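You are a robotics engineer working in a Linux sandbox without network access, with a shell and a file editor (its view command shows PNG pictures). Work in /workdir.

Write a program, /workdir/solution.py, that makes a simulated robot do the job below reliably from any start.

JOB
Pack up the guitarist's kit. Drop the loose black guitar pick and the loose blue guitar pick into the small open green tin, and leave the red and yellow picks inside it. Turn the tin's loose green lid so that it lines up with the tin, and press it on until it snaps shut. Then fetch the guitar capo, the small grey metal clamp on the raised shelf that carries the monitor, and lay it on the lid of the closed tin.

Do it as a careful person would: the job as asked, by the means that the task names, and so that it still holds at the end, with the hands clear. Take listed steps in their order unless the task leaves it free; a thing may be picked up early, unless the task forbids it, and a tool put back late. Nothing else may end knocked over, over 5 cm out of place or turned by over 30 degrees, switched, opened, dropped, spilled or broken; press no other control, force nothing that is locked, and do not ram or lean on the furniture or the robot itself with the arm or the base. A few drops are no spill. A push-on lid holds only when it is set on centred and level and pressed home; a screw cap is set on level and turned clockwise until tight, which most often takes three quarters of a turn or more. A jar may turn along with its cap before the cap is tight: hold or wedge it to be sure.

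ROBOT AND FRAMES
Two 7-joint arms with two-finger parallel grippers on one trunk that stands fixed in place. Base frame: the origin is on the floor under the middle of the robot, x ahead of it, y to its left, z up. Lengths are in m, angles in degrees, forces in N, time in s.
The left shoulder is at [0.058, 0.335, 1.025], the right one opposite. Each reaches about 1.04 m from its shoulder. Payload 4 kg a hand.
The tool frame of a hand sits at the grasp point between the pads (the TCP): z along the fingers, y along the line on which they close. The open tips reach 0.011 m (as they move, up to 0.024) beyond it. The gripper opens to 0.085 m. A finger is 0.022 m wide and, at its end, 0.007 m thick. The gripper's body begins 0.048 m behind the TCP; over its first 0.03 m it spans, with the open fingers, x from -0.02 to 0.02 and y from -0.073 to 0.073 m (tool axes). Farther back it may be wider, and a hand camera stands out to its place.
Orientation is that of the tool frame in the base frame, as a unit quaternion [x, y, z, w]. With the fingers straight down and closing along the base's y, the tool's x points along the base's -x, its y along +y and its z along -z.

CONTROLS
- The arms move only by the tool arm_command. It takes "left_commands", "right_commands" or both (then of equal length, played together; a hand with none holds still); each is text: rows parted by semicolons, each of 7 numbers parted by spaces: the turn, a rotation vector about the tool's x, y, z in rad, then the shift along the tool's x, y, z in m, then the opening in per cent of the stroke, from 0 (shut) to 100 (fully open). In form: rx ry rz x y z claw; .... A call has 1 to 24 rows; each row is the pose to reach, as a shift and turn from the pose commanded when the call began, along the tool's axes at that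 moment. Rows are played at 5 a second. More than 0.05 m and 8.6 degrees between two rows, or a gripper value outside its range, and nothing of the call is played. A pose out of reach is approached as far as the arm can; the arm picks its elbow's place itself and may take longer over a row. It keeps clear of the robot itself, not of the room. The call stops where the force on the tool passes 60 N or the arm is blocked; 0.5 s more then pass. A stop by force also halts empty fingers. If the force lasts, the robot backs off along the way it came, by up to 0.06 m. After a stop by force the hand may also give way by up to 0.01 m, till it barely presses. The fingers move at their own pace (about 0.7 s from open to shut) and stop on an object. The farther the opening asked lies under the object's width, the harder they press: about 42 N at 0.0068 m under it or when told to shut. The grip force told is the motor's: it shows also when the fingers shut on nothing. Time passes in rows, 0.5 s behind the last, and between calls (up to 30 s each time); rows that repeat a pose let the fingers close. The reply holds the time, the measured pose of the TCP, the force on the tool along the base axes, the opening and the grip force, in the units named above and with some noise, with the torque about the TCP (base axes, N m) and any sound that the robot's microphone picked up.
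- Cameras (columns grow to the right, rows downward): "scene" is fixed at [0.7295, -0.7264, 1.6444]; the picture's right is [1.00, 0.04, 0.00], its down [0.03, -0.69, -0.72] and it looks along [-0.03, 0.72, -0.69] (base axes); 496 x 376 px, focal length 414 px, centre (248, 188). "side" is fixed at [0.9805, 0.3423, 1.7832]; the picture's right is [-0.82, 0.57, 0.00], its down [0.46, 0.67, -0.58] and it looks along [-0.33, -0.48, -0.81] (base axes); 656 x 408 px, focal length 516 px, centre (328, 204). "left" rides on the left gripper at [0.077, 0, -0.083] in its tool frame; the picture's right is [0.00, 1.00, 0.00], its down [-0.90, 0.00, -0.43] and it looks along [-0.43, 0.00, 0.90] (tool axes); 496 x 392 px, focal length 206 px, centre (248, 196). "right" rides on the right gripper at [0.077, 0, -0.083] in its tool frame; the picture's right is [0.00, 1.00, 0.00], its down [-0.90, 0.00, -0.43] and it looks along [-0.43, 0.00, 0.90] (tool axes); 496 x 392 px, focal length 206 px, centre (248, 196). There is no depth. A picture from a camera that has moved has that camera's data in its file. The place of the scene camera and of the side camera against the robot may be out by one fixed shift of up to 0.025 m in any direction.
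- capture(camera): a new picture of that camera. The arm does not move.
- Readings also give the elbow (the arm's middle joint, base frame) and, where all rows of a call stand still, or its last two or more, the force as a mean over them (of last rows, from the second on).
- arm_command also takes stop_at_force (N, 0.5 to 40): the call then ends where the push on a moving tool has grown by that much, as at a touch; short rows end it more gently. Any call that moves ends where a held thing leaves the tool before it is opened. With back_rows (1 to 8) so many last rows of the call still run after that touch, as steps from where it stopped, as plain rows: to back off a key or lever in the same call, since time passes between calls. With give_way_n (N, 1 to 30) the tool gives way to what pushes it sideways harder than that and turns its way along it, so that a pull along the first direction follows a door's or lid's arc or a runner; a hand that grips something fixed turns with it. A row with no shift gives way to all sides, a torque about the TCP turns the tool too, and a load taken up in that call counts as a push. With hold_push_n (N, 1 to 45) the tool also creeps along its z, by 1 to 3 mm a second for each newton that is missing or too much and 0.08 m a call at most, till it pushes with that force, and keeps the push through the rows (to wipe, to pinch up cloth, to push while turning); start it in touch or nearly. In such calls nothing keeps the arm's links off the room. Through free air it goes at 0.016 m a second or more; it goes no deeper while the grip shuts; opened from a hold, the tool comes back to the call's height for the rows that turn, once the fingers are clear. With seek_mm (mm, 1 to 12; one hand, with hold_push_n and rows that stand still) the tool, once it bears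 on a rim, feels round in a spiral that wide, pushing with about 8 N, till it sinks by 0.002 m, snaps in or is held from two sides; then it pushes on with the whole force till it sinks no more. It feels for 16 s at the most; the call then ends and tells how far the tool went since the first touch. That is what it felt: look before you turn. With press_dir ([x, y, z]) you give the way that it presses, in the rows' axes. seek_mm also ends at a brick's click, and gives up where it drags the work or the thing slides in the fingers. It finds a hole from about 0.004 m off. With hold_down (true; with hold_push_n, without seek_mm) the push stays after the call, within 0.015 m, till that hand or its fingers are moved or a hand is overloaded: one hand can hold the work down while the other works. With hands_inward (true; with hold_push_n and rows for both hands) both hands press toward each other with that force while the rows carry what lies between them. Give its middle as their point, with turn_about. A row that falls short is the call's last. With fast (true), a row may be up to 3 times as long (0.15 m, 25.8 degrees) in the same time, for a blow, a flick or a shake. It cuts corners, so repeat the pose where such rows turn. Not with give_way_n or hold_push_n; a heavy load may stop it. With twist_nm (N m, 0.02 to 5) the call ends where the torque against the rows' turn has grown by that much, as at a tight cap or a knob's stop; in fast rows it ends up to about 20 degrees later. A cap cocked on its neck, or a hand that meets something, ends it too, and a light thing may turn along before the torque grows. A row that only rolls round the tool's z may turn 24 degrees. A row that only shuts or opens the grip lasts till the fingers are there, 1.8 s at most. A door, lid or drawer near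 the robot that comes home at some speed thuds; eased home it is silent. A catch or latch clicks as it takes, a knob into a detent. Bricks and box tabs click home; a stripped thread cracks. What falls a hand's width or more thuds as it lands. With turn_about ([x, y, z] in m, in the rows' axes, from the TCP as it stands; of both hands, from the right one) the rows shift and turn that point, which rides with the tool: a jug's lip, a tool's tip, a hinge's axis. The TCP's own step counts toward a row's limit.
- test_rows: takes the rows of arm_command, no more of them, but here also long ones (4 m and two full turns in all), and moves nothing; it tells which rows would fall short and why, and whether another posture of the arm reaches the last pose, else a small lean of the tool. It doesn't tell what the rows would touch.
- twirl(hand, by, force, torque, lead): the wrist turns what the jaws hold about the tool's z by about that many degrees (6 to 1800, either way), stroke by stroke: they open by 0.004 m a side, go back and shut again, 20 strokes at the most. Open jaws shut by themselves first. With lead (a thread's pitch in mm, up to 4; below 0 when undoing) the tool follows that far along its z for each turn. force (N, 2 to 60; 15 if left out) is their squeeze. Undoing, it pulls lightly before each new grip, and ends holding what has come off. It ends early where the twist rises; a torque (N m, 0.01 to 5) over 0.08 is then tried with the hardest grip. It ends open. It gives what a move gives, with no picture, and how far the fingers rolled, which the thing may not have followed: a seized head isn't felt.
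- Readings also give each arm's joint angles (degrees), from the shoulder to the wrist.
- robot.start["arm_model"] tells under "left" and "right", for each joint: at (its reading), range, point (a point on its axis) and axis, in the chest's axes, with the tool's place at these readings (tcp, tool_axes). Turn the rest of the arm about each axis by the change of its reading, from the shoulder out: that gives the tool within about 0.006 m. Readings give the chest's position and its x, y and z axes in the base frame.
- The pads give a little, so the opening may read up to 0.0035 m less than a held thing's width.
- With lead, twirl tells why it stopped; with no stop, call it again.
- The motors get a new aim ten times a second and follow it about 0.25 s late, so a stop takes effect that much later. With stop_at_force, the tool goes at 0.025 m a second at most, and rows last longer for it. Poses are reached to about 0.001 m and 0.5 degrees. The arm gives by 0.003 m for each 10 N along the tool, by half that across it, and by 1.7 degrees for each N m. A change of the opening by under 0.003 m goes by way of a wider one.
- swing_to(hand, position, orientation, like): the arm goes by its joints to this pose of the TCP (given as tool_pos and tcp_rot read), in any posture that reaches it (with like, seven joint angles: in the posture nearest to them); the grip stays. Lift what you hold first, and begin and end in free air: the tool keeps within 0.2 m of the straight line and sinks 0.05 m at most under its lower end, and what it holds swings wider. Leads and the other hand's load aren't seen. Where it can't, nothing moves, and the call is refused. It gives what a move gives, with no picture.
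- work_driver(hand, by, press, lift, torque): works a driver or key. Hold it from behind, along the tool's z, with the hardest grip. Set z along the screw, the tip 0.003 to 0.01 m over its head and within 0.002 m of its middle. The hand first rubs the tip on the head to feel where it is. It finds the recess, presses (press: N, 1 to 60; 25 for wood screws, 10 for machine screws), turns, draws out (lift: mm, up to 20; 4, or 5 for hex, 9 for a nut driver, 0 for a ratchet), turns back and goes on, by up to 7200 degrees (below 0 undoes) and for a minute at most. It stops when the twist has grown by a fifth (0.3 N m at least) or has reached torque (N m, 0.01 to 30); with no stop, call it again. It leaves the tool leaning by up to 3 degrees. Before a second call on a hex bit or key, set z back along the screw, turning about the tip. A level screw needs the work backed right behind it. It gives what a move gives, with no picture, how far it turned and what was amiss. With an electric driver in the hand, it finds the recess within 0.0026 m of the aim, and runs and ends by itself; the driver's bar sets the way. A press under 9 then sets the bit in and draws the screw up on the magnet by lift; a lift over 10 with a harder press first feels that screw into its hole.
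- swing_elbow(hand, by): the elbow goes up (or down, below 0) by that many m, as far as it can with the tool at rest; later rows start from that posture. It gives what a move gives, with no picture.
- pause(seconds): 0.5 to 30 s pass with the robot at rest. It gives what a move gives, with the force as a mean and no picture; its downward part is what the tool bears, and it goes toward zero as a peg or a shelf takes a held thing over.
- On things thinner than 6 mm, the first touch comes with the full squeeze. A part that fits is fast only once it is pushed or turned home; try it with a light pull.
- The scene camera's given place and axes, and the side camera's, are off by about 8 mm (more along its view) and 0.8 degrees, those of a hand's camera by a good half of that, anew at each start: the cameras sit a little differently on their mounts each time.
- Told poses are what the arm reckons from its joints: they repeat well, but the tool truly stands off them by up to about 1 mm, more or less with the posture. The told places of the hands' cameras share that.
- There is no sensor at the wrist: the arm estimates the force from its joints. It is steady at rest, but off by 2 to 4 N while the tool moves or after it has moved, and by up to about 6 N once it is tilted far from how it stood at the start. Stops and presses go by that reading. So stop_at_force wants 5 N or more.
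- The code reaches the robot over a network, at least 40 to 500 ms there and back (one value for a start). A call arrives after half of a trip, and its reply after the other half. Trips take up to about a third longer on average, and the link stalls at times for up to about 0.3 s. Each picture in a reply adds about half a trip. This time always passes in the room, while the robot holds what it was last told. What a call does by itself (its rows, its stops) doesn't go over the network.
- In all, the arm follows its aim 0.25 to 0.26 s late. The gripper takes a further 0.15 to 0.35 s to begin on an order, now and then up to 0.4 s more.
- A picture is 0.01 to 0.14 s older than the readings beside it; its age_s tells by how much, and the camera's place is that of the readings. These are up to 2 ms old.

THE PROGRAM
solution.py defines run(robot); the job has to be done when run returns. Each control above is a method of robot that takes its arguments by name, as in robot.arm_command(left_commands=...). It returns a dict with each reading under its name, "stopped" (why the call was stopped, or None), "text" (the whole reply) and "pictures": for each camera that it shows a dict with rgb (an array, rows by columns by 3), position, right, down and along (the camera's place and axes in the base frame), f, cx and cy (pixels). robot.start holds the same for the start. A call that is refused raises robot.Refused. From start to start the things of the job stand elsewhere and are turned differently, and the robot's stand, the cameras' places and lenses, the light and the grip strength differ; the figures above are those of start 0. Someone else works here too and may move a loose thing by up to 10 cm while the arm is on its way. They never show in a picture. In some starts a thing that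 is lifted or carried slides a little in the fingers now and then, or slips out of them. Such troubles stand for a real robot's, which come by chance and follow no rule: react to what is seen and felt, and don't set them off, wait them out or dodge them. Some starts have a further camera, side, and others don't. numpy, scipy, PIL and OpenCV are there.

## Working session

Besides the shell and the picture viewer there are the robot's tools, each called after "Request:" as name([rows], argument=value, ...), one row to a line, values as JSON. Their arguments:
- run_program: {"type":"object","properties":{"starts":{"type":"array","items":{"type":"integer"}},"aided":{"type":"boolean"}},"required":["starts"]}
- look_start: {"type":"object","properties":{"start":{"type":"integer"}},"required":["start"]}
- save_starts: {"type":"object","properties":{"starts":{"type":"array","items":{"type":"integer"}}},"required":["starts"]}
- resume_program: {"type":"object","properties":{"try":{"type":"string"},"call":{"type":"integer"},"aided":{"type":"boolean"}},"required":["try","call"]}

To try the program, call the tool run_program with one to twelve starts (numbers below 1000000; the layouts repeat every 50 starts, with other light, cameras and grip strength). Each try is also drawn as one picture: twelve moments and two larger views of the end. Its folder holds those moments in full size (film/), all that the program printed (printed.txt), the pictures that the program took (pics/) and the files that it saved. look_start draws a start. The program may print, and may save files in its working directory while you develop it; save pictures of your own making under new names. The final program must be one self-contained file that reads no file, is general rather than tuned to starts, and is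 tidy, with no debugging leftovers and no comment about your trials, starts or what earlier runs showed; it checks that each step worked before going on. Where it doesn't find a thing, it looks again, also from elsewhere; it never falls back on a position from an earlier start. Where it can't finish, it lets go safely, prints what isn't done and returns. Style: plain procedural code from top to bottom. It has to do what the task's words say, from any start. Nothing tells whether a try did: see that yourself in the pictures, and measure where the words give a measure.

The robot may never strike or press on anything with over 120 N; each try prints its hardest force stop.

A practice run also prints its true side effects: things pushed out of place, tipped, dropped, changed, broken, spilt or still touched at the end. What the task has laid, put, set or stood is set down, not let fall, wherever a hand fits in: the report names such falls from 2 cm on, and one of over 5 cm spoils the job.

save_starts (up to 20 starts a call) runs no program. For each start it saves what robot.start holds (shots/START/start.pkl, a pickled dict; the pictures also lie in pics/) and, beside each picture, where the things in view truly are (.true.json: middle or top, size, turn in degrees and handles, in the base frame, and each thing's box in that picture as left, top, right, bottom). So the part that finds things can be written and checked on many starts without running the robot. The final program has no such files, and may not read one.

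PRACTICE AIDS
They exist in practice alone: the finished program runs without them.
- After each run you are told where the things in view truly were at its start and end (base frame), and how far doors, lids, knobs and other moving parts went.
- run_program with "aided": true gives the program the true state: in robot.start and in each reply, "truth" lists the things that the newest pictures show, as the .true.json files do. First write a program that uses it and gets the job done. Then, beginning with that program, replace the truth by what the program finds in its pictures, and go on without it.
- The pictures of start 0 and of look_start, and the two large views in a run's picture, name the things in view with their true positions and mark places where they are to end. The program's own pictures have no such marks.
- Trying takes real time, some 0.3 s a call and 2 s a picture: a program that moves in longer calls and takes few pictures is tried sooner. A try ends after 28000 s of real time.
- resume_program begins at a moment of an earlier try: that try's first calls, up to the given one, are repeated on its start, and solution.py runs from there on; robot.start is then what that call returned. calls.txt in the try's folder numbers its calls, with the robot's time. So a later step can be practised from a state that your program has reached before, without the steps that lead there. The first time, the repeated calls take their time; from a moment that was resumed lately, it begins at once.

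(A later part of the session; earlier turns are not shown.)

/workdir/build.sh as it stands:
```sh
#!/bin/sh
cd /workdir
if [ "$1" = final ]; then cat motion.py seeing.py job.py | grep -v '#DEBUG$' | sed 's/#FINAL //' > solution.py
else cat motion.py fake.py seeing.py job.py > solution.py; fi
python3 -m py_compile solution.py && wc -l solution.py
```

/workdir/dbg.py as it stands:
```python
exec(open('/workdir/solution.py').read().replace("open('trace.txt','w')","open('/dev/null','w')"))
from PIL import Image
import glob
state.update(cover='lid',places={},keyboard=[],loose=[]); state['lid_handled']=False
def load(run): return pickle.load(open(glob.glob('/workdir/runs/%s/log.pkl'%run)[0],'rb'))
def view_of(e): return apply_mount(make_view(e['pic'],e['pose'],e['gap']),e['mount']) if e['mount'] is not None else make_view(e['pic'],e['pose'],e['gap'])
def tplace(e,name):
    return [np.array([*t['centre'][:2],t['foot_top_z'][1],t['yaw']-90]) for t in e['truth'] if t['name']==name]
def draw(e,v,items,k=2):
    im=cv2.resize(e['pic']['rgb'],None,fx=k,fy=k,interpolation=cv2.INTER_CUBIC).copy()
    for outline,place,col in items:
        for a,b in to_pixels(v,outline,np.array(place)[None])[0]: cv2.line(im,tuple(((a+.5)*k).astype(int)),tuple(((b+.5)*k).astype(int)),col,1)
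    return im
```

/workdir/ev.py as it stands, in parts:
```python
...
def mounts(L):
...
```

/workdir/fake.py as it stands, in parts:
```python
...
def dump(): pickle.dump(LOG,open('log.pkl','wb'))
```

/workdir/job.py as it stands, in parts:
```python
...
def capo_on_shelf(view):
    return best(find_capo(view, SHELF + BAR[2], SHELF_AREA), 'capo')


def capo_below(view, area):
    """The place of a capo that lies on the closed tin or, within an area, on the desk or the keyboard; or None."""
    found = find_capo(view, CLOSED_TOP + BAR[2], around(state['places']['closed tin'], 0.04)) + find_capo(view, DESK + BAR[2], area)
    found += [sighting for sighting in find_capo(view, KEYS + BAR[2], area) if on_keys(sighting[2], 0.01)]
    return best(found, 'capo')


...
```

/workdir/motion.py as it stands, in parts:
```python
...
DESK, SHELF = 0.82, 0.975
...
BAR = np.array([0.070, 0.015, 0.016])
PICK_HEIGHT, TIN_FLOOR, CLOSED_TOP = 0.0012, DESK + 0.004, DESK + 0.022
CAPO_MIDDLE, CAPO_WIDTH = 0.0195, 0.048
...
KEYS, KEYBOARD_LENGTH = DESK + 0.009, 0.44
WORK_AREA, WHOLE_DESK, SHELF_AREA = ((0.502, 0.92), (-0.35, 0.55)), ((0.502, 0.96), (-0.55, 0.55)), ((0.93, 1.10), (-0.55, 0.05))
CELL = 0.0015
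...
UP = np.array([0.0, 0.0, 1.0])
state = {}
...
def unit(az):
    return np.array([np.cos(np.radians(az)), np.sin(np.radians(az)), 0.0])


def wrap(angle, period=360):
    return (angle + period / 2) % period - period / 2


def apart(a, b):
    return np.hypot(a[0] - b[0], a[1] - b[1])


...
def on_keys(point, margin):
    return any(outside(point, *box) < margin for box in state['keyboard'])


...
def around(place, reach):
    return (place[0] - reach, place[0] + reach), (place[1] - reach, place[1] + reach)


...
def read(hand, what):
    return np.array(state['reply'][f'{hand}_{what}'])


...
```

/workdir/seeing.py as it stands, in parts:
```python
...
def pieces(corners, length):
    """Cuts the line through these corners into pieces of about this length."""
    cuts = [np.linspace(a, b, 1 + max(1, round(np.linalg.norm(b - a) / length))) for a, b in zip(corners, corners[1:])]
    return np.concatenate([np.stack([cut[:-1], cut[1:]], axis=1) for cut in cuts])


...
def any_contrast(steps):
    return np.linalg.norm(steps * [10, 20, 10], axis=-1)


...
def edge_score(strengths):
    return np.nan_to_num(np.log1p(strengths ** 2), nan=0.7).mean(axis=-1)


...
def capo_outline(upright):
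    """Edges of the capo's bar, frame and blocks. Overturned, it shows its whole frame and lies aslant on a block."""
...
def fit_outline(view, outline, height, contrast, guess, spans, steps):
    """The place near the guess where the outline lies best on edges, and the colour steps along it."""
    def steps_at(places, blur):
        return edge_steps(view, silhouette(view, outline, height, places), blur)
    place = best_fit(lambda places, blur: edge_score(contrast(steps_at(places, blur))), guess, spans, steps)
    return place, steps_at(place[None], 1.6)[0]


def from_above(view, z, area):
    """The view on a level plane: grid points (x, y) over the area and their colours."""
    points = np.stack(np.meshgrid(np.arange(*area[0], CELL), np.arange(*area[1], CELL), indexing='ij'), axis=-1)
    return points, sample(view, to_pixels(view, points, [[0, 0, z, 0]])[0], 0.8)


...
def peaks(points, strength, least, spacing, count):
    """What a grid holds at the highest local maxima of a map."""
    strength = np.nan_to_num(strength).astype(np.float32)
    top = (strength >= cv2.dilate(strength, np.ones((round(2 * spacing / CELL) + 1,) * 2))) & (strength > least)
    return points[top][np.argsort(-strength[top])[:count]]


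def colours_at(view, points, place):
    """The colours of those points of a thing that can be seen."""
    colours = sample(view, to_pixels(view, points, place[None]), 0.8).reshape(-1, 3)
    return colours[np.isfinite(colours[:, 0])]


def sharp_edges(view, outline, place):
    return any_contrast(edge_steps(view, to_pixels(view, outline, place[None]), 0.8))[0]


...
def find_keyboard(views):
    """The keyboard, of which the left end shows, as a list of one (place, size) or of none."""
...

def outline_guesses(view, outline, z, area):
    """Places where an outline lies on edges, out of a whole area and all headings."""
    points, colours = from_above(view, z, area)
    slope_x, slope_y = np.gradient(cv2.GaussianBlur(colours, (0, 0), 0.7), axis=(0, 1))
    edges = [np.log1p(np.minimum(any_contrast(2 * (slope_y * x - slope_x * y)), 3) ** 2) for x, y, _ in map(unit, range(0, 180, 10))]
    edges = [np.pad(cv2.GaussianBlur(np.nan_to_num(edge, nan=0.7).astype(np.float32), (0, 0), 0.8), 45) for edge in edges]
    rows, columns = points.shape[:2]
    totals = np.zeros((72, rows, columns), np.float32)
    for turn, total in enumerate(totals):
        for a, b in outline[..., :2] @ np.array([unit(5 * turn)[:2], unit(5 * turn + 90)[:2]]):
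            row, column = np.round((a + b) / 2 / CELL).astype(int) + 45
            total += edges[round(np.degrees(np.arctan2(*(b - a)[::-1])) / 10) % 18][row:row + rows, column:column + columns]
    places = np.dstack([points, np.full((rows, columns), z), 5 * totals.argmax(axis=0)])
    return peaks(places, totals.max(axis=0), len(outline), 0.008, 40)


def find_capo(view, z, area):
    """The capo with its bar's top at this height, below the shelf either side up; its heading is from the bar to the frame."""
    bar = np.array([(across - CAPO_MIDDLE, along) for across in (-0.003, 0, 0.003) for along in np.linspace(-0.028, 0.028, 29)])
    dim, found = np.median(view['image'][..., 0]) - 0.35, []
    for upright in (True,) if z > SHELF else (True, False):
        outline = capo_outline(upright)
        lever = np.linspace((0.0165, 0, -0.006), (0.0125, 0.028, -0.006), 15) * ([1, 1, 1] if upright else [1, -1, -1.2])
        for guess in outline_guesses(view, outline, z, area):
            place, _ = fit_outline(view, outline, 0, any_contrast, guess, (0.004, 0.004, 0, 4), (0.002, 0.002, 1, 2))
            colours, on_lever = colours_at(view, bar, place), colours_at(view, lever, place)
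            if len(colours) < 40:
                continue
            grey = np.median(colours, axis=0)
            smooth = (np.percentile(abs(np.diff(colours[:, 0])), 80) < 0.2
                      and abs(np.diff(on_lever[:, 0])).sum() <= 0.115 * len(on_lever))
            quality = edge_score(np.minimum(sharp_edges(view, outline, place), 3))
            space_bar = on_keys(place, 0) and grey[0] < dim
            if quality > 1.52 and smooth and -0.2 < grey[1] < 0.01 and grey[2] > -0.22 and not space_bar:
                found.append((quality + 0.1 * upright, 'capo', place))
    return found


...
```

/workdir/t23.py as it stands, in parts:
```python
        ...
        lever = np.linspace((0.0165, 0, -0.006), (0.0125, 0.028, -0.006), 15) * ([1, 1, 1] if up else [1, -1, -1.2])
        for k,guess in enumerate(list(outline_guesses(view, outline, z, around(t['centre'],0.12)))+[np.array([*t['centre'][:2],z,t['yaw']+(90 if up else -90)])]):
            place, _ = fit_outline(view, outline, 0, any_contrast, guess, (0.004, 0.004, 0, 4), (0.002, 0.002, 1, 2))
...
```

```bash
cd /workdir; python3 - <<'E'
s=open('seeing.py').read()
a=s.index('def outline_guesses('); b=s.index('def find_capo(')
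s=s[:a]+'''def outline_guesses(view, outline, plain, z, area):
    """Places where an outline lies on edges and the plain points lie on none, out of a whole area and all headings."""
    points, colours = from_above(view, z, area)
    slope_x, slope_y = np.gradient(cv2.GaussianBlur(colours, (0, 0), 0.7), axis=(0, 1))
    edges = [np.log1p(np.minimum(any_contrast(2 * (slope_y * x - slope_x * y)), 3) ** 2) for x, y, _ in map(unit, range(0, 180, 10))]
    edges = [np.pad(cv2.GaussianBlur(np.nan_to_num(edge, nan=0.7).astype(np.float32), (0, 0), 0.8), 45) for edge in edges]
    rows, columns = points.shape[:2]
    totals = np.zeros((72, rows, columns), np.float32)
    for turn, total in enumerate(totals):
        axes = np.array([unit(5 * turn)[:2], unit(5 * turn + 90)[:2]])
        terms = [((a + b) / 2, np.degrees(np.arctan2(*(b - a)[::-1])), 1) for a, b in outline[..., :2] @ axes]
        for point, direction, weight in terms + [(point, 5 * turn, -1) for point in plain @ axes]:
            row, column = np.round(point / CELL).astype(int) + 45
            total += weight * edges[round(direction / 10) % 18][row:row + rows, column:column + columns]
    places = np.dstack([points, np.full((rows, columns), z), 5 * totals.argmax(axis=0)])
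    return peaks(places, totals.max(axis=0), 0.85 * len(outline), 0.008, 40)


'''+s[b:]
s=s.replace("outline_guesses(view, outline, z, area):","outline_guesses(view, outline, bar[29:58:2], z, area):")
open('seeing.py','w').write(s)
E
./build.sh; sed -i 's/outline_guesses(view, outline, z,/outline_guesses(view, outline, bar[29:58:2], z,/' t23.py t22.py;  python3 t23.py 030_start72 8 9 10 11 12 13 | cut -c1-200
cat > t29.py <<'E'
exec(open('/workdir/dbg.py').read())
from multiprocessing import Pool
def job(a):
    f,i=a; L=pickle.load(open(f,'rb')); e=L[i]; mounts={x['hand']:x['mount'] for x in L if x['mount'] is not None}; e['mount']=mounts[e['hand']]
    vs=[]
    for x in L[:6]: x['mount']=mounts[x['hand']]; vs.append(view_of(x))
    state['keyboard']=find_keyboard(vs)
    v=view_of(e); t=[t for t in e['truth'] or [] if t['name']=='guitar capo']
    state['places']={'closed tin':e['places'].get('closed tin',np.array([0.6,0.1,0,0]))}
    p=capo_on_shelf(v) if e['pose'][0][2]>0.99 else capo_below(v,WHOLE_DESK if e['tag'] in('lookouts','survey') else around(e['pose'][0],0.12))
    vis=False
    if t:
        c=np.array(t[0]['centre']); pts=np.array([(x,y) for x in(-0.02,0,0.02) for y in (-0.035,0,0.035)])
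        vis=len(colours_at(v,pts,np.array([*c,t[0]['yaw']+90])))==9 and apart(c,e['pose'][0])<0.25 and (c[2]>0.95)==(e['pose'][0][2]>0.99)
    if p is None: return ('MISS' if vis else 'none',f[5:17],i,e['tag'],t and t[0]['centre'])
    if t and apart(p,t[0]['centre'])<0.016 and abs(wrap(p[3]-t[0]['yaw']-(90 if t[0]['tilt']<90 else -90)))<12: return ('ok',)
    return ('FALSE',f[5:17],i,e['tag'],p.round(3),t and (t[0]['centre'],t[0]['yaw'],t[0]['tilt']))
jobs=[]
for f in sorted(glob.glob('runs/02[1456789]*/log.pkl')+glob.glob('runs/03[01]*/log.pkl')):
    L=pickle.load(open(f,'rb')); exp=f[5:8]>'024'
    jobs+=[(f,i) for i,e in enumerate(L) if (exp and i>5 and (i<35 or i%12==0)) or (not exp and (e['tag'] in('search_capo','take_capo','lay_capo')))]
print(len(jobs))
res=Pool(2).map(job,jobs,1)
import collections; print(collections.Counter(r[0] for r in res))
for r in res:
    if r[0] in('MISS','FALSE'): print(*r)
E
time OMP_NUM_THREADS=1 python3 t29.py
```

```text
1235 solution.py
8 0.836 [(1.76, 40, 'r80 0.05 lever 0.06', [-0.08, -0.08, -0.05], [0.699, -0.295, 0.836, -11.688]), (1.71, 0, 'r80 0.03 lever 0.06', [-0.08, -0.08, -0.05], [0.698, -0.296, 0.836, 350.25])]
8 0.845 [(1.85, 0, 'r80 0.03 lever 0.05', [-0.08, -0.08, -0.06], [0.695, -0.298, 0.845, 348.812]), (1.82, 40, 'r80 0.03 lever 0.04', [-0.08, -0.08, -0.06], [0.695, -0.296, 0.845, -8.938])]
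9 0.836 [(1.69, 40, 'r80 0.02 lever 0.12', [-0.21, -0.08, 0.18], [0.697, -0.296, 0.836, -11.0]), (1.69, 0, 'r80 0.02 lever 0.12', [-0.21, -0.08, 0.18], [0.697, -0.296, 0.836, 349.0])]
9 0.845 [(1.94, 40, 'r80 0.02 lever 0.06', [-0.2, -0.08, 0.19], [0.692, -0.289, 0.845, -8.938]), (1.94, 0, 'r80 0.02 lever 0.06', [-0.2, -0.08, 0.19], [0.692, -0.289, 0.845, 351.062])]
10 0.836 [(1.67, 40, 'r80 0.03 lever 0.05', [0.25, -0.07, -0.12], [0.699, -0.295, 0.836, -9.812]), (1.67, 0, 'r80 0.03 lever 0.05', [0.25, -0.07, -0.12], [0.699, -0.295, 0.836, 350.188])]
10 0.845 [(1.5, 40, 'r80 0.04 lever 0.03', [0.25, -0.07, -0.12], [0.7, -0.296, 0.845, -8.25]), (1.5, 3, 'r80 0.04 lever 0.03', [0.25, -0.07, -0.12], [0.7, -0.296, 0.845, 351.75])]
11 0.836 [(1.71, 40, 'r80 0.05 lever 0.07', [-0.08, -0.08, -0.05], [0.699, -0.295, 0.836, -9.188]), (1.71, 0, 'r80 0.05 lever 0.07', [-0.08, -0.08, -0.05], [0.699, -0.295, 0.836, 350.812])]
11 0.845 [(1.81, 40, 'r80 0.03 lever 0.04', [-0.08, -0.08, -0.06], [0.695, -0.296, 0.845, -8.75]), (1.81, 0, 'r80 0.03 lever 0.04', [-0.08, -0.08, -0.06], [0.695, -0.296, 0.845, 351.25])]
12 0.836 [(1.74, 0, 'r80 0.02 lever 0.06', [-0.17, -0.08, 0.2], [0.699, -0.294, 0.836, 351.312]), (1.68, 40, 'r80 0.02 lever 0.17', [-0.2, -0.09, 0.18], [0.697, -0.297, 0.836, -11.375])]
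12 0.845 [(1.9, 40, 'r80 0.02 lever 0.07', [-0.18, -0.08, 0.19], [0.692, -0.29, 0.845, -9.0]), (1.9, 0, 'r80 0.02 lever 0.07', [-0.18, -0.08, 0.19], [0.692, -0.29, 0.845, 351.0])]
13 0.836 [(1.6, 40, 'r80 0.02 lever 0.04', [0.12, -0.09, -0.13], [0.699, -0.296, 0.836, -9.812]), (1.6, 12, 'r80 0.02 lever 0.04', [0.12, -0.09, -0.13], [0.699, -0.295, 0.836, 350.188])]
13 0.845 [(1.55, 40, 'r80 0.02 lever 0.03', [0.12, -0.09, -0.13], [0.7, -0.294, 0.845, -8.812]), (1.47, 12, 'r80 0.06 lever 0.25', [0.1, -0.09, 0.02], [0.705, -0.287, 0.845, 341.5])]
235multiprocessing.pool.RemoteTraceback: 
"""
Traceback (most recent call last):
  File "/workdir/t29.py", line 6, in job
    for x in L[:6]: x['mount']=mounts[x['hand']]; vs.append(view_of(x))
                               ~~~~~~^^^^^^^^^^^
KeyError: 'left'
"""

The above exception was the direct cause of the following exception:

Traceback (most recent call last):
  File "/workdir/t29.py", line 23, in <module>
    res=Pool(2).map(job,jobs,1)
KeyError: 'left'

real	5m53.663s
user	11m3.315s
sys	0m24.176s
```

```bash
cd /workdir; sed -i 's/0.85 \* len(outline), 0.008, 40)/0.85 * len(outline), 0.008, 16)/' seeing.py; ./build.sh; sed -i "s/x\['mount'\]=mounts\[x\['hand'\]\]; vs/x['mount']=mounts.get(x['hand']); vs/" t29.py; time OMP_NUM_THREADS=1 python3 t29.py
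```

```text
1235 solution.py
235
Counter({'ok': 157, 'none': 39, 'FALSE': 29, 'MISS': 10})
MISS 024_start69/ 21 take_capo [0.818, -0.309, 0.837]
FALSE 025_start69/ 36 lookouts [  0.793  -0.405   0.845 179.75 ] ([0.7, -0.169, 0.836], 173.0, 8)
MISS 026_start72/ 14 take_capo [0.776, -0.171, 0.839]
FALSE 026_start72/ 17 lookouts [  0.785  -0.13    0.845 185.25 ] ([0.769, 0.076, 0.831], -47.0, 159)
MISS 026_start72/ 20 lookouts [0.769, 0.076, 0.831]
MISS 026_start72/ 25 take_capo [0.769, 0.076, 0.831]
FALSE 026_start72/ 26 lookouts [ 0.716 -0.146  0.836  0.812] ([0.769, 0.076, 0.831], -47.0, 159)
MISS 026_start72/ 27 lookouts [0.769, 0.076, 0.831]
FALSE 026_start72/ 32 lookouts [  0.785  -0.13    0.845 185.   ] ([0.769, 0.076, 0.831], -47.0, 159)
MISS 026_start72/ 33 lookouts [0.769, 0.076, 0.831]
MISS 026_start72/ 84 take_capo [0.769, 0.076, 0.831]
FALSE 027_start75/ 8 lookouts [  0.793  -0.355   0.845 179.938] ([0.661, -0.398, 0.831], -91.0, 159)
FALSE 027_start75/ 9 lookouts [  0.791  -0.348   0.845 178.875] ([0.661, -0.398, 0.831], -91.0, 159)
FALSE 027_start75/ 10 lookouts [  0.74   -0.131   0.836 269.25 ] ([0.661, -0.398, 0.831], -91.0, 159)
FALSE 027_start75/ 13 lookouts [  0.737  -0.129   0.836 270.   ] ([0.76, -0.043, 0.831], -67.0, 159)
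FALSE 027_start75/ 14 lookouts [  0.793  -0.354   0.836 179.312] ([0.76, -0.043, 0.831], -67.0, 159)
MISS 027_start75/ 22 take_capo [0.826, -0.316, 0.837]
FALSE 027_start75/ 26 lookouts [  0.765  -0.147   0.836 211.5  ] ([0.748, -0.12, 0.838], -71.0, 157)
FALSE 027_start75/ 28 lookouts [  0.791  -0.348   0.845 178.688] ([0.748, -0.12, 0.838], -71.0, 157)
MISS 027_start75/ 29 lookouts [0.748, -0.12, 0.838]
FALSE 027_start75/ 31 lookouts [  0.793  -0.355   0.845 179.625] ([0.748, -0.12, 0.838], -71.0, 157)
FALSE 027_start75/ 36 lookouts [  0.793  -0.354   0.836 179.125] ([0.748, -0.12, 0.838], -71.0, 157)
FALSE 027_start75/ 48 lookouts [  0.793  -0.355   0.845 179.438] ([0.748, -0.12, 0.838], -71.0, 157)
FALSE 027_start75/ 60 lookouts [  0.765  -0.146   0.836 208.562] ([0.748, -0.12, 0.838], -71.0, 157)
FALSE 027_start75/ 108 lookouts [  0.791  -0.349   0.845 178.812] ([0.748, -0.12, 0.838], -71.0, 157)
FALSE 027_start75/ 120 lookouts [  0.795  -0.354   0.836 179.625] ([0.748, -0.12, 0.838], -71.0, 157)
FALSE 027_start75/ 144 lookouts [  0.793  -0.354   0.836 179.375] ([0.748, -0.12, 0.838], -71.0, 157)
FALSE 027_start75/ 156 take_capo [  0.754  -0.137   0.845 199.5  ] ([0.748, -0.12, 0.838], -71.0, 157)
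FALSE 027_start75/ 168 lookouts [  0.691  -0.252   0.836 179.375] ([0.748, -0.12, 0.838], -71.0, 157)
FALSE 029_start75/ 9 lookouts [  0.79   -0.349   0.845 178.688] ([0.65, -0.38, 0.831], -116.0, 159)
FALSE 029_start75/ 10 lookouts [  0.739  -0.13    0.836 268.812] ([0.65, -0.38, 0.831], -116.0, 159)
FALSE 029_start75/ 14 lookouts [ 0.715 -0.14   0.845 -1.25 ] ([0.65, -0.38, 0.831], -116.0, 159)
FALSE 030_start72/ 13 lookouts [  0.791  -0.353   0.845 179.25 ] ([0.697, -0.292, 0.835], -100.0, 9)
FALSE 030_start72/ 14 lookouts [ 0.75  -0.507  0.836 89.125] ([0.697, -0.292, 0.835], -100.0, 9)
FALSE 030_start72/ 15 lookouts [ 0.713 -0.155  0.836  0.062] ([0.697, -0.292, 0.835], -100.0, 9)
FALSE 030_start72/ 17 lookouts [ 0.716 -0.198  0.845  4.625] ([0.697, -0.292, 0.835], -100.0, 9)
FALSE 030_start72/ 19 lookouts [  0.785  -0.13    0.845 185.25 ] ([0.697, -0.292, 0.835], -100.0, 9)
FALSE 031_start75/ 8 lookouts [  0.79   -0.355   0.845 178.125] ([0.619, -0.402, 0.83], -64.0, 2)
MISS 031_start75/ 16 lookouts [0.852, -0.002, 0.83]
real	4m47.644s
user	8m46.956s
sys	0m23.831s
```

```bash
cd /workdir; cat > t22.py <<'E'
exec(open('/workdir/dbg.py').read())
from multiprocessing import Pool
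bar = np.array([(across - CAPO_MIDDLE, along) for across in (-0.003, 0, 0.003) for along in np.linspace(-0.028, 0.028, 29)])
def frame_pts(up):
    pts=pieces(np.array([(12,-32,-6),(23,-32,-6),(30,-27,-6),(33,-20,-6),(36,0,-6),(32,28,-6),(31,38,-6)])/1000,0.002)[:,0]
    if not up: pts=(pts+[0,0,BAR[2]-0.004])*[1,-1,-1]@Rotation.from_euler('y',21,degrees=True).as_matrix()+0.003*UP
    return pts-[CAPO_MIDDLE,0,0]
def cands(view,z,area):
    out=[]
    med=np.median(view['image'][...,0])
    for up in (True,False) if z<SHELF else (True,):
        outline=capo_outline(up)
        for guess in outline_guesses(view, outline, bar[29:58:2], z, area):
            place, _ = fit_outline(view, outline, 0, any_contrast, guess, (0.004, 0.004, 0, 4), (0.002, 0.002, 1, 2))
            colours = colours_at(view, bar, place)
            if len(colours) >= 40:
                ed=sharp_edges(view, outline, place); q = edge_score(np.minimum(ed, 3))
                if q > 1.4: out.append(dict(q=q,up=up,med=med,bar=colours,frame=colours_at(view,frame_pts(up),place),place=place,ed=ed,rubber=colours_at(view,np.linspace((0.0095-CAPO_MIDDLE,-0.025,-0.002),(0.0095-CAPO_MIDDLE,0.025,-0.002),15),place),lever=colours_at(view,np.linspace((0.0165, 0, -0.006), (0.0125, 0.028, -0.006), 15) * ([1, 1, 1] if up else [1, -1, -1.2]),place),keys=on_keys(place,0.01),keys0=on_keys(place,0)))
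    return out
def job(a):
    f,i=a; L=pickle.load(open(f,'rb')); e=L[i]; mounts={x['hand']:x['mount'] for x in L if x['mount'] is not None}; e['mount']=mounts[e['hand']]
    vs=[]
    for x in L[3:6]: x['mount']=mounts.get(x['hand']); vs.append(view_of(x))
    state['keyboard']=find_keyboard(vs)
    v=view_of(e); t=[t for t in e['truth'] or [] if t['name']=='guitar capo']
    if e['pose'][0][2]>0.99: zs,area=[SHELF+BAR[2]],SHELF_AREA
    elif e['tag']=='survey' or e['tag']=='lookouts': zs,area=(DESK+BAR[2],KEYS+BAR[2]),WHOLE_DESK
    elif t and 0.9>t[0]['centre'][2]>0.848: zs,area=[CLOSED_TOP+BAR[2]],around(t[0]['centre'],0.04)
    else: zs,area=(DESK+BAR[2],KEYS+BAR[2]),around(e['pose'][0],0.12)
    c=[x for z in zs for x in cands(v,z,area) if z!=KEYS+BAR[2] or x['keys']]
    for x in c: x.update(f=f.split('/')[1],i=i,tag=e['tag'],d=apart(x['place'],t[0]['centre']) if t else 9,true=bool(t) and apart(x['place'],t[0]['centre'])<0.014 and x['up']==(t[0]['tilt']<90) and abs(wrap(x['place'][3]-t[0]['yaw']-(90 if x['up'] else -90)))<12)
    return c
jobs=[]
for f in sorted(glob.glob('runs/02[1456789]*/log.pkl')+glob.glob('runs/03[01]*/log.pkl')):
    L=pickle.load(open(f,'rb')); exp=f[5:8]>'024'
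    jobs+=[(f,i) for i,e in enumerate(L) if (exp and i>5 and (i<35 or i%12==0)) or (not exp and (i==5 or e['tag'] in('search_capo','take_capo','lay_capo')))]
print(len(jobs))
pickle.dump(sum(Pool(2).map(job,jobs,1),[]),open('capo_stats.pkl','wb'))
E
time OMP_NUM_THREADS=1 python3 t22.py
cat > t24.py <<'E'
exec(open('/workdir/dbg.py').read())
R=pickle.load(open('capo_stats.pkl','rb')); nb=16
for r in R:
    b,f,l=r['bar'],r['frame'],r['lever']; g=np.median(b,0); r['col']=g[1:]; r['grey']=g[0]-r['med']
    r['r80']=np.percentile(abs(np.diff(b[:,0])),80); r['rm']=abs(np.diff(b[:,0])).mean(); r['un']=np.percentile(any_contrast(b-g),85)
    r['ld']=abs(np.diff(l[:,0])).mean() if len(l)>3 else 0
    fm=np.median(f,0) if len(f)>5 else g*np.nan
    r['fd']=abs(np.diff(f[:,0])).mean() if len(f)>5 else 0; r['bf']=g[0]-fm[0]; r['fgrey']=fm[0]-r['med']; r['fblue']=fm[2]; r['fbd']=np.ptp(np.percentile(f[:,2],[10,90])) if len(f)>5 else 0
    r['br']=g[0]-np.median(r['rubber'][:,0]) if len(r['rubber']) else np.nan
    r['qb']=edge_score(np.minimum(r['ed'][:nb],3)); r['qf']=edge_score(np.minimum(r['ed'][nb:],3))
def ok(r): return r['q']>1.5 and r['r80']<0.2 and -0.2<r['col'][0]<0.01 and r['col'][1]>-0.22 and not(r['grey']<-0.35 and r['keys0']) and r['ld']<0.125
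B={}
for r in R:
    if r['true'] and (k:=(r['f'],r['i'])) and (k not in B or r['q']>B[k]['q']): B[k]=r
T=list(B.values()); F=[r for r in R if r['d']>0.03 and ok(r)]
print(len(T),sum(map(ok,T)),len(F))
for k in('q','qb','qf','r80','rm','un','grey','ld','fd','bf','fgrey','fblue','fbd','br'): print('%5s true'%k,np.nanpercentile([r[k] for r in T],[0,2,5,10,50,90,95,98,100]).round(2),'false',np.nanpercentile([r[k] for r in F],[0,5,10,50,90,95,100]).round(2))
E
python3 t24.py
```

```text
257
177 166 112
    q true [1.44 1.52 1.57 1.66 1.83 1.97 2.   2.02 2.19] false [1.5  1.51 1.52 1.59 1.68 1.71 1.99]
   qb true [1.26 1.35 1.49 1.58 1.98 2.3  2.3  2.3  2.3 ] false [0.93 1.09 1.15 1.28 1.78 2.03 2.25]
   qf true [1.04 1.33 1.45 1.5  1.65 1.88 1.99 2.03 2.16] false [0.93 1.23 1.6  1.92 2.07 2.1  2.17]
  r80 true [0.   0.01 0.01 0.01 0.03 0.09 0.11 0.12 0.17] false [0.   0.02 0.02 0.04 0.06 0.08 0.16]
   rm true [0.   0.   0.   0.01 0.02 0.06 0.08 0.09 0.13] false [0.   0.01 0.02 0.03 0.06 0.08 0.14]
   un true [ 0.16  0.32  0.42  0.48  1.71  4.76  6.09 11.34 12.06] false [ 0.23  1.08  1.23  3.3   4.54  6.11 11.94]
 grey true [-0.6  -0.44 -0.31 -0.27 -0.04  0.94  0.96  0.98  1.15] false [-1.14 -0.24 -0.21 -0.08  0.11  0.31  0.8 ]
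   ld true [0.02 0.02 0.02 0.03 0.05 0.07 0.09 0.11 0.15] false [0.   0.03 0.05 0.09 0.12 0.12 0.12]
   fd true [0.03 0.04 0.04 0.04 0.1  0.15 0.15 0.17 0.23] false [0.07 0.12 0.14 0.18 0.23 0.24 0.34]
   bf true [-0.17  0.03  0.1   0.16  0.68  1.29  1.44  1.49  1.57] false [-0.94  0.32  0.37  0.73  0.99  1.11  1.26]
fgrey true [-1.3  -1.25 -1.19 -0.9  -0.43 -0.25 -0.21 -0.16 -0.06] false [-1.21 -1.11 -1.07 -0.75 -0.46 -0.29  0.04]
fblue true [-0.19 -0.17 -0.15 -0.14 -0.08  0.07  0.15  0.24  0.31] false [-0.04  0.1   0.15  0.3   0.39  0.4   0.43]
  fbd true [0.09 0.11 0.14 0.16 0.27 0.41 0.42 0.43 0.43] false [0.09 0.11 0.13 0.23 0.48 0.53 0.66]
   br true [0.17 0.22 0.35 0.39 0.93 1.63 1.67 1.79 1.94] false [-0.46  0.23  0.41  0.89  1.05  1.14  1.83]
real	4m52.604s
user	9m4.874s
sys	0m27.894s
```

```bash
cd /workdir; cat > t30.py <<'E'
exec(open('/workdir/t24.py').read().split("for k in('q'")[0])
def p(r): print(r['f'],r['i'],r['tag'][:6],int(r['up']),'k%d q %.2f qb %.2f qf %.2f fd %.2f ld %.2f rm %.2f fblue %.2f grey %.2f'%(r['keys'],r['q'],r['qb'],r['qf'],r['fd'],r['ld'],r['rm'],r['fblue'],r['grey']),r['place'].round(3),'S %.2f'%S(r))
S=lambda r: r['q']+0.5*min(r['qb'],1.8)-3*r['fd']-2*r['rm']
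print(np.percentile([S(r) for r in T],[0,2,5,10,25,50]).round(2))
F=[r for r in R if r['d']>0.03 and -0.2<r['col'][0]<0.01 and r['col'][1]>-0.22 and not(r['grey']<-0.35 and r['keys0']) and r['r80']<0.2]
for r in sorted(F,key=S)[::-1][:16]: p(r)
print()
for r in sorted(T,key=S)[:20]: p(r)
E
python3 t30.py
```

```text
177 166 112
[1.64 1.82 1.92 2.1  2.25 2.39]
030_start72 14 lookou 1 k1 q 1.99 qb 2.00 qf 1.97 fd 0.16 ld 0.10 rm 0.03 fblue 0.22 grey -0.32 [ 0.75  -0.507  0.836 89.125] S 2.35
030_start72 8 lookou 1 k1 q 1.98 qb 1.99 qf 1.97 fd 0.17 ld 0.18 rm 0.03 fblue 0.39 grey -0.31 [ 0.739 -0.503  0.845 90.   ] S 2.32
030_start72 8 lookou 1 k1 q 1.99 qb 1.89 qf 2.09 fd 0.17 ld 0.22 rm 0.02 fblue 0.37 grey -0.28 [ 0.742 -0.508  0.836 89.375] S 2.32
030_start72 8 lookou 1 k1 q 1.98 qb 1.88 qf 2.08 fd 0.18 ld 0.22 rm 0.02 fblue 0.37 grey -0.28 [ 0.742 -0.508  0.836 89.625] S 2.30
030_start72 11 lookou 1 k1 q 1.97 qb 1.98 qf 1.96 fd 0.17 ld 0.19 rm 0.03 fblue 0.39 grey -0.28 [ 0.736 -0.503  0.845 89.875] S 2.30
030_start72 11 lookou 1 k1 q 1.96 qb 1.92 qf 2.00 fd 0.17 ld 0.23 rm 0.03 fblue 0.37 grey -0.23 [ 0.742 -0.508  0.836 89.375] S 2.29
030_start72 11 lookou 1 k1 q 1.96 qb 1.92 qf 2.00 fd 0.17 ld 0.23 rm 0.03 fblue 0.37 grey -0.23 [ 0.742 -0.508  0.836 89.375] S 2.29
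030_start72 11 lookou 1 k1 q 1.91 qb 1.86 qf 1.95 fd 0.16 ld 0.19 rm 0.03 fblue 0.39 grey -0.29 [ 0.755 -0.503  0.845 89.5  ] S 2.27
030_start72 8 lookou 1 k1 q 1.97 qb 1.89 qf 2.05 fd 0.19 ld 0.17 rm 0.02 fblue 0.37 grey -0.27 [ 0.763 -0.508  0.836 89.625] S 2.26
027_start75 32 lookou 0 k1 q 1.66 qb 2.11 qf 1.17 fd 0.10 ld 0.01 rm 0.00 fblue -0.03 grey 0.75 [ 0.791 -0.119  0.845 16.812] S 2.24
027_start75 32 lookou 0 k1 q 1.69 qb 2.05 qf 1.32 fd 0.12 ld 0.01 rm 0.00 fblue -0.04 grey 0.75 [ 0.793 -0.123  0.836 16.75 ] S 2.24
030_start72 11 lookou 1 k1 q 1.92 qb 1.88 qf 1.96 fd 0.18 ld 0.20 rm 0.02 fblue 0.38 grey -0.23 [ 0.763 -0.508  0.836 89.875] S 2.23
021_start64 16 search 1 k0 q 1.42 qb 2.13 qf 0.72 fd 0.03 ld 0.02 rm 0.02 fblue -0.42 grey 0.02 [  0.947  -0.306   0.991 176.562] S 2.20
021_start61 18 search 1 k0 q 1.42 qb 2.09 qf 0.75 fd 0.02 ld 0.01 rm 0.02 fblue -0.45 grey 0.01 [  0.947  -0.306   0.991 176.375] S 2.20
024_start104 18 search 1 k0 q 1.42 qb 2.00 qf 0.83 fd 0.03 ld 0.01 rm 0.04 fblue -0.46 grey -0.08 [  0.945  -0.256   0.991 171.   ] S 2.16
024_start81 19 take_c 1 k0 q 1.41 qb 2.26 qf 0.56 fd 0.05 ld 0.02 rm 0.00 fblue 0.03 grey 0.97 [  0.948  -0.257   0.991 176.5  ] S 2.16

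027_start75 144 lookou 0 k1 q 1.68 qb 1.47 qf 1.91 fd 0.17 ld 0.11 rm 0.13 fblue -0.07 grey -0.08 [  0.75   -0.128   0.845 202.062] S 1.64
024_start69 21 take_c 1 k1 q 1.62 qb 2.20 qf 1.04 fd 0.23 ld 0.15 rm 0.05 fblue 0.10 grey 0.23 [  0.817  -0.308   0.845 307.062] S 1.72
027_start75 60 lookou 0 k1 q 1.49 qb 1.26 qf 1.73 fd 0.08 ld 0.03 rm 0.05 fblue 0.02 grey -0.08 [  0.748  -0.122   0.836 204.375] S 1.79
024_start69 19 take_c 1 k1 q 1.58 qb 1.57 qf 1.59 fd 0.18 ld 0.07 rm 0.02 fblue -0.06 grey 0.67 [  0.819  -0.313   0.836 304.5  ] S 1.79
027_start75 36 lookou 0 k1 q 1.53 qb 1.37 qf 1.70 fd 0.08 ld 0.07 rm 0.06 fblue -0.05 grey -0.10 [  0.748  -0.121   0.845 203.25 ] S 1.85
027_start75 14 lookou 0 k0 q 1.55 qb 1.27 qf 1.84 fd 0.06 ld 0.03 rm 0.07 fblue -0.10 grey -0.04 [  0.759  -0.044   0.836 199.25 ] S 1.86
027_start75 28 lookou 0 k1 q 1.52 qb 1.34 qf 1.70 fd 0.06 ld 0.05 rm 0.07 fblue -0.07 grey -0.07 [  0.748  -0.122   0.845 205.75 ] S 1.87
027_start75 22 take_c 0 k1 q 1.44 qb 1.68 qf 1.18 fd 0.10 ld 0.04 rm 0.04 fblue 0.19 grey 0.30 [  0.825  -0.312   0.836 240.875] S 1.91
025_start69 27 lookou 1 k1 q 1.73 qb 1.56 qf 1.91 fd 0.14 ld 0.09 rm 0.08 fblue -0.14 grey 0.81 [  0.709  -0.173   0.845 266.625] S 1.92
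027_start75 31 lookou 0 k1 q 1.52 qb 1.46 qf 1.59 fd 0.08 ld 0.05 rm 0.05 fblue -0.07 grey -0.06 [  0.75   -0.115   0.836 210.812] S 1.92
027_start75 108 lookou 0 k1 q 1.53 qb 1.46 qf 1.60 fd 0.07 ld 0.07 rm 0.06 fblue -0.05 grey -0.10 [  0.752  -0.12    0.836 203.438] S 1.92
026_start72 21 lookou 0 k0 q 1.53 qb 1.50 qf 1.56 fd 0.05 ld 0.02 rm 0.08 fblue -0.14 grey -0.20 [  0.77    0.07    0.836 224.75 ] S 1.99
027_start75 26 lookou 0 k1 q 1.48 qb 1.49 qf 1.47 fd 0.04 ld 0.03 rm 0.04 fblue 0.01 grey -0.18 [  0.747  -0.125   0.845 207.5  ] S 2.04
027_start75 48 lookou 0 k1 q 1.60 qb 1.66 qf 1.54 fd 0.08 ld 0.05 rm 0.06 fblue -0.10 grey -0.07 [  0.749  -0.122   0.845 207.062] S 2.06
021_start66 20 lay_ca 1 k0 q 1.59 qb 1.59 qf 1.59 fd 0.09 ld 0.04 rm 0.03 fblue -0.13 grey -0.24 [ 0.541  0.055  0.858 49.938] S 2.07
026_start72 31 take_c 0 k0 q 1.66 qb 1.32 qf 2.04 fd 0.07 ld 0.05 rm 0.02 fblue -0.16 grey -0.05 [  0.772   0.074   0.836 223.   ] S 2.08
025_start69 33 lookou 1 k1 q 1.80 qb 1.97 qf 1.62 fd 0.18 ld 0.11 rm 0.03 fblue -0.07 grey -0.19 [  0.701  -0.167   0.845 259.   ] S 2.09
025_start69 28 take_c 1 k1 q 1.80 qb 1.98 qf 1.61 fd 0.14 ld 0.11 rm 0.09 fblue -0.15 grey 0.73 [  0.701  -0.17    0.836 263.688] S 2.09
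021_start63 19 take_c 1 k0 q 1.66 qb 1.80 qf 1.53 fd 0.15 ld 0.07 rm 0.01 fblue -0.14 grey 0.94 [  0.977  -0.389   0.991 352.875] S 2.10
025_start69 32 lookou 1 k1 q 1.72 qb 1.79 qf 1.65 fd 0.13 ld 0.06 rm 0.06 fblue -0.15 grey 0.88 [  0.706  -0.17    0.836 265.875] S 2.11
```

```bash
cd /workdir; cat > t30.py <<'E'
exec(open('/workdir/t24.py').read().split("for k in('q'")[0])
import collections
V={}
for r in R: V.setdefault((r['f'],r['i']),[]).append(r)
base=lambda r: r['r80']<0.2 and -0.2<r['col'][0]<0.01 and r['col'][1]>-0.22 and not(r['grey']<-0.35 and r['keys0'])
def ev(name,rule,show=False):
    c=collections.Counter()
    for k,rs in V.items():
        g=[r for r in rs if base(r) and rule(r)]
        b=max(g,key=lambda r:r['q']+0.1*r['up']) if g else None
        res=('miss' if k in B else 'none') if b is None else 'ok' if b['true'] else 'near' if b['d']<0.03 else 'FALSE'
        c[res]+=1
        if show and res in('FALSE','near','miss'):
            r=b or B[k]; print(res,r['f'],r['i'],r['tag'][:6],int(r['up']),'k%d q %.2f qb %.2f fd %.2f ld %.2f fblue %.2f grey %.2f'%(r['keys'],r['q'],r['qb'],r['fd'],r['ld'],r['fblue'],r['grey']),r['col'].round(2),r['place'].round(3))
    print(name,dict(c))
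ev('now',lambda r:r['q']>1.52 and r['ld']<0.123)
ev('blue',lambda r:r['q']>1.52 and not(r['keys'] and r['fblue']>0.1))
ev('blue+ld',lambda r:r['q']>1.52 and r['ld']<0.123 and not(r['keys'] and r['fblue']>0.1))
ev('fd',lambda r:r['q']>1.52 and r['fd']<0.155)
ev('fd+blue',lambda r:r['q']>1.52 and r['fd']+0.3*max(r['fblue'],0)*r['keys']<0.165)
ev('fd+blue+qb',lambda r:r['q']>1.52 and r['qb']>1.3 and r['fd']+0.3*max(r['fblue'],0)*r['keys']<0.18)
ev('blue+qb',lambda r:r['q']>1.52 and r['qb']>1.3 and r['fd']<0.19 and not(r['keys'] and r['fblue']>0.1),True)
E
python3 t30.py
```

```text
177 166 112
now {'FALSE': 32, 'ok': 156, 'none': 34, 'miss': 6, 'near': 2}
blue {'none': 48, 'ok': 159, 'miss': 9, 'near': 9, 'FALSE': 5}
blue+ld {'none': 51, 'ok': 161, 'miss': 10, 'near': 6, 'FALSE': 2}
fd {'none': 46, 'ok': 156, 'miss': 10, 'near': 6, 'FALSE': 12}
fd+blue {'none': 52, 'ok': 158, 'miss': 13, 'near': 6, 'FALSE': 1}
fd+blue+qb {'none': 51, 'ok': 160, 'miss': 10, 'near': 7, 'FALSE': 2}
miss 024_start69 21 take_c 1 k1 q 1.62 qb 2.20 fd 0.23 ld 0.15 fblue 0.10 grey 0.23 [-0.07  0.29] [  0.817  -0.308   0.845 307.062]
FALSE 025_start69 34 lookou 1 k1 q 1.73 qb 1.88 fd 0.18 ld 0.18 fblue -0.03 grey -0.22 [-0.08  0.02] [  0.732  -0.178   0.836 257.562]
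miss 026_start72 14 take_c 1 k1 q 1.90 qb 2.12 fd 0.13 ld 0.04 fblue -0.15 grey -0.41 [-0.09 -0.04] [ 0.777 -0.173  0.845 32.312]
miss 026_start72 17 lookou 0 k0 q 1.74 qb 1.56 fd 0.04 ld 0.03 fblue -0.09 grey -0.28 [-0.11 -0.26] [  0.77    0.076   0.836 223.562]
miss 026_start72 20 lookou 0 k0 q 1.76 qb 1.62 fd 0.04 ld 0.03 fblue -0.09 grey -0.30 [-0.11 -0.26] [  0.77    0.076   0.836 223.5  ]
miss 026_start72 25 take_c 0 k0 q 1.82 qb 1.74 fd 0.04 ld 0.04 fblue -0.11 grey 0.04 [-0.09 -0.23] [  0.772   0.075   0.836 222.875]
miss 026_start72 26 lookou 0 k0 q 1.77 qb 1.54 fd 0.05 ld 0.02 fblue -0.06 grey -0.31 [-0.12 -0.26] [  0.77    0.077   0.836 223.25 ]
miss 026_start72 32 lookou 0 k0 q 1.75 qb 1.52 fd 0.05 ld 0.03 fblue -0.09 grey -0.30 [-0.11 -0.25] [  0.77    0.076   0.836 223.562]
miss 026_start72 84 take_c 0 k0 q 1.87 qb 1.73 fd 0.04 ld 0.05 fblue -0.11 grey 0.04 [-0.09 -0.23] [  0.771   0.075   0.836 223.   ]
miss 027_start75 14 lookou 0 k0 q 1.55 qb 1.27 fd 0.06 ld 0.03 fblue -0.10 grey -0.04 [-0.09 -0.14] [  0.759  -0.044   0.836 199.25 ]
miss 027_start75 22 take_c 0 k1 q 1.44 qb 1.68 fd 0.10 ld 0.04 fblue 0.19 grey 0.30 [-0.1   0.18] [  0.825  -0.312   0.836 240.875]
near 027_start75 26 lookou 1 k1 q 1.69 qb 1.78 fd 0.05 ld 0.03 fblue -0.07 grey -0.26 [-0.11  0.11] [  0.758  -0.133   0.836 208.938]
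miss 027_start75 27 lookou 0 k1 q 1.85 qb 1.93 fd 0.04 ld 0.05 fblue 0.12 grey 0.36 [-0.07  0.35] [  0.749  -0.123   0.845 202.438]
near 027_start75 28 lookou 1 k1 q 1.58 qb 1.66 fd 0.11 ld 0.12 fblue -0.09 grey -0.09 [-0.11 -0.21] [  0.752  -0.115   0.836 203.25 ]
FALSE 027_start75 32 lookou 0 k1 q 1.69 qb 2.05 fd 0.12 ld 0.01 fblue -0.04 grey 0.75 [-0.01  0.42] [ 0.793 -0.123  0.836 16.75 ]
near 027_start75 60 lookou 1 k1 q 1.76 qb 1.83 fd 0.06 ld 0.04 fblue -0.07 grey -0.23 [-0.12  0.1 ] [  0.758  -0.133   0.836 208.938]
near 027_start75 108 lookou 1 k1 q 1.67 qb 1.76 fd 0.16 ld 0.21 fblue -0.10 grey -0.15 [-0.1 -0.2] [  0.758  -0.129   0.836 206.062]
near 027_start75 144 lookou 1 k1 q 1.69 qb 1.73 fd 0.18 ld 0.22 fblue -0.05 grey -0.12 [-0.11 -0.21] [  0.758  -0.13    0.836 205.938]
near 027_start75 156 take_c 1 k1 q 1.55 qb 1.80 fd 0.13 ld 0.08 fblue 0.09 grey 0.02 [-0.05  0.22] [  0.754  -0.137   0.845 199.5  ]
FALSE 027_start75 168 lookou 0 k1 q 1.65 qb 2.01 fd 0.07 ld 0.01 fblue -0.04 grey -1.14 [-0.04  0.39] [  0.691  -0.252   0.836 179.375]
near 030_start72 13 lookou 0 k1 q 1.60 qb 1.90 fd 0.19 ld 0.00 fblue -0.08 grey 0.11 [-0.09 -0.12] [  0.699  -0.293   0.836 349.062]
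blue+qb {'none': 50, 'ok': 159, 'miss': 11, 'FALSE': 3, 'near': 7}
```

```bash
cd /workdir; python3 - <<'E'
s=open('t30.py').read().split("ev('now'")[0]
s=s.replace("r['col'][1]>-0.22 and not(r['grey']<-0.35 and r['keys0'])","r['col'][1]>-0.3 and not(r['grey']<-0.6 and r['keys'])")
s+='''
for r in R: r['lblue']=np.median(r['lever'][:,2]) if len(r['lever'])>5 else 9
ev('f',lambda r:r['q']>1.52 and r['ld']<0.123 and not(r['keys'] and r['fblue']>0.1))
for t in (0.05,0.1,0.15): ev('l',lambda r:r['q']>1.52 and r['ld']<0.123 and not(r['keys'] and r['lblue']>t),t==0.1)
'''
open('t30.py','w').write(s)
E
python3 t30.py
```

```text
177 166 112
f {'none': 50, 'ok': 167, 'miss': 3, 'near': 8, 'FALSE': 2}
l {'none': 52, 'ok': 167, 'miss': 3, 'near': 6, 'FALSE': 2}
miss 024_start69 21 take_c 1 k1 q 1.62 qb 2.20 fd 0.23 ld 0.15 fblue 0.10 grey 0.23 [-0.07  0.29] [  0.817  -0.308   0.845 307.062]
miss 027_start75 22 take_c 0 k1 q 1.44 qb 1.68 fd 0.10 ld 0.04 fblue 0.19 grey 0.30 [-0.1   0.18] [  0.825  -0.312   0.836 240.875]
near 027_start75 26 lookou 1 k1 q 1.69 qb 1.78 fd 0.05 ld 0.03 fblue -0.07 grey -0.26 [-0.11  0.11] [  0.758  -0.133   0.836 208.938]
FALSE 027_start75 27 lookou 1 k1 q 1.55 qb 2.05 fd 0.14 ld 0.06 fblue 0.29 grey 0.41 [-0.07  0.36] [ 0.79  -0.116  0.836 20.188]
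near 027_start75 28 lookou 1 k1 q 1.58 qb 1.66 fd 0.11 ld 0.12 fblue -0.09 grey -0.09 [-0.11 -0.21] [  0.752  -0.115   0.836 203.25 ]
near 027_start75 29 lookou 0 k1 q 1.73 qb 1.56 fd 0.08 ld 0.09 fblue -0.05 grey -0.52 [-0.09 -0.08] [  0.762  -0.136   0.836 214.75 ]
FALSE 027_start75 32 lookou 0 k1 q 1.69 qb 2.05 fd 0.12 ld 0.01 fblue -0.04 grey 0.75 [-0.01  0.42] [ 0.793 -0.123  0.836 16.75 ]
miss 027_start75 34 take_c 0 k1 q 1.78 qb 1.81 fd 0.07 ld 0.08 fblue 0.06 grey -0.21 [-0.08 -0.06] [  0.752  -0.121   0.845 193.25 ]
near 027_start75 36 lookou 1 k1 q 1.57 qb 1.66 fd 0.12 ld 0.12 fblue -0.07 grey -0.10 [-0.11 -0.22] [  0.752  -0.116   0.836 203.   ]
near 027_start75 60 lookou 1 k1 q 1.76 qb 1.83 fd 0.06 ld 0.04 fblue -0.07 grey -0.23 [-0.12  0.1 ] [  0.758  -0.133   0.836 208.938]
near 027_start75 108 lookou 1 k1 q 1.55 qb 1.69 fd 0.12 ld 0.12 fblue -0.10 grey -0.12 [-0.11 -0.21] [  0.752  -0.116   0.836 203.062]
l {'none': 52, 'ok': 167, 'miss': 3, 'near': 6, 'FALSE': 2}
l {'none': 52, 'ok': 166, 'miss': 2, 'near': 8, 'FALSE': 2}
```

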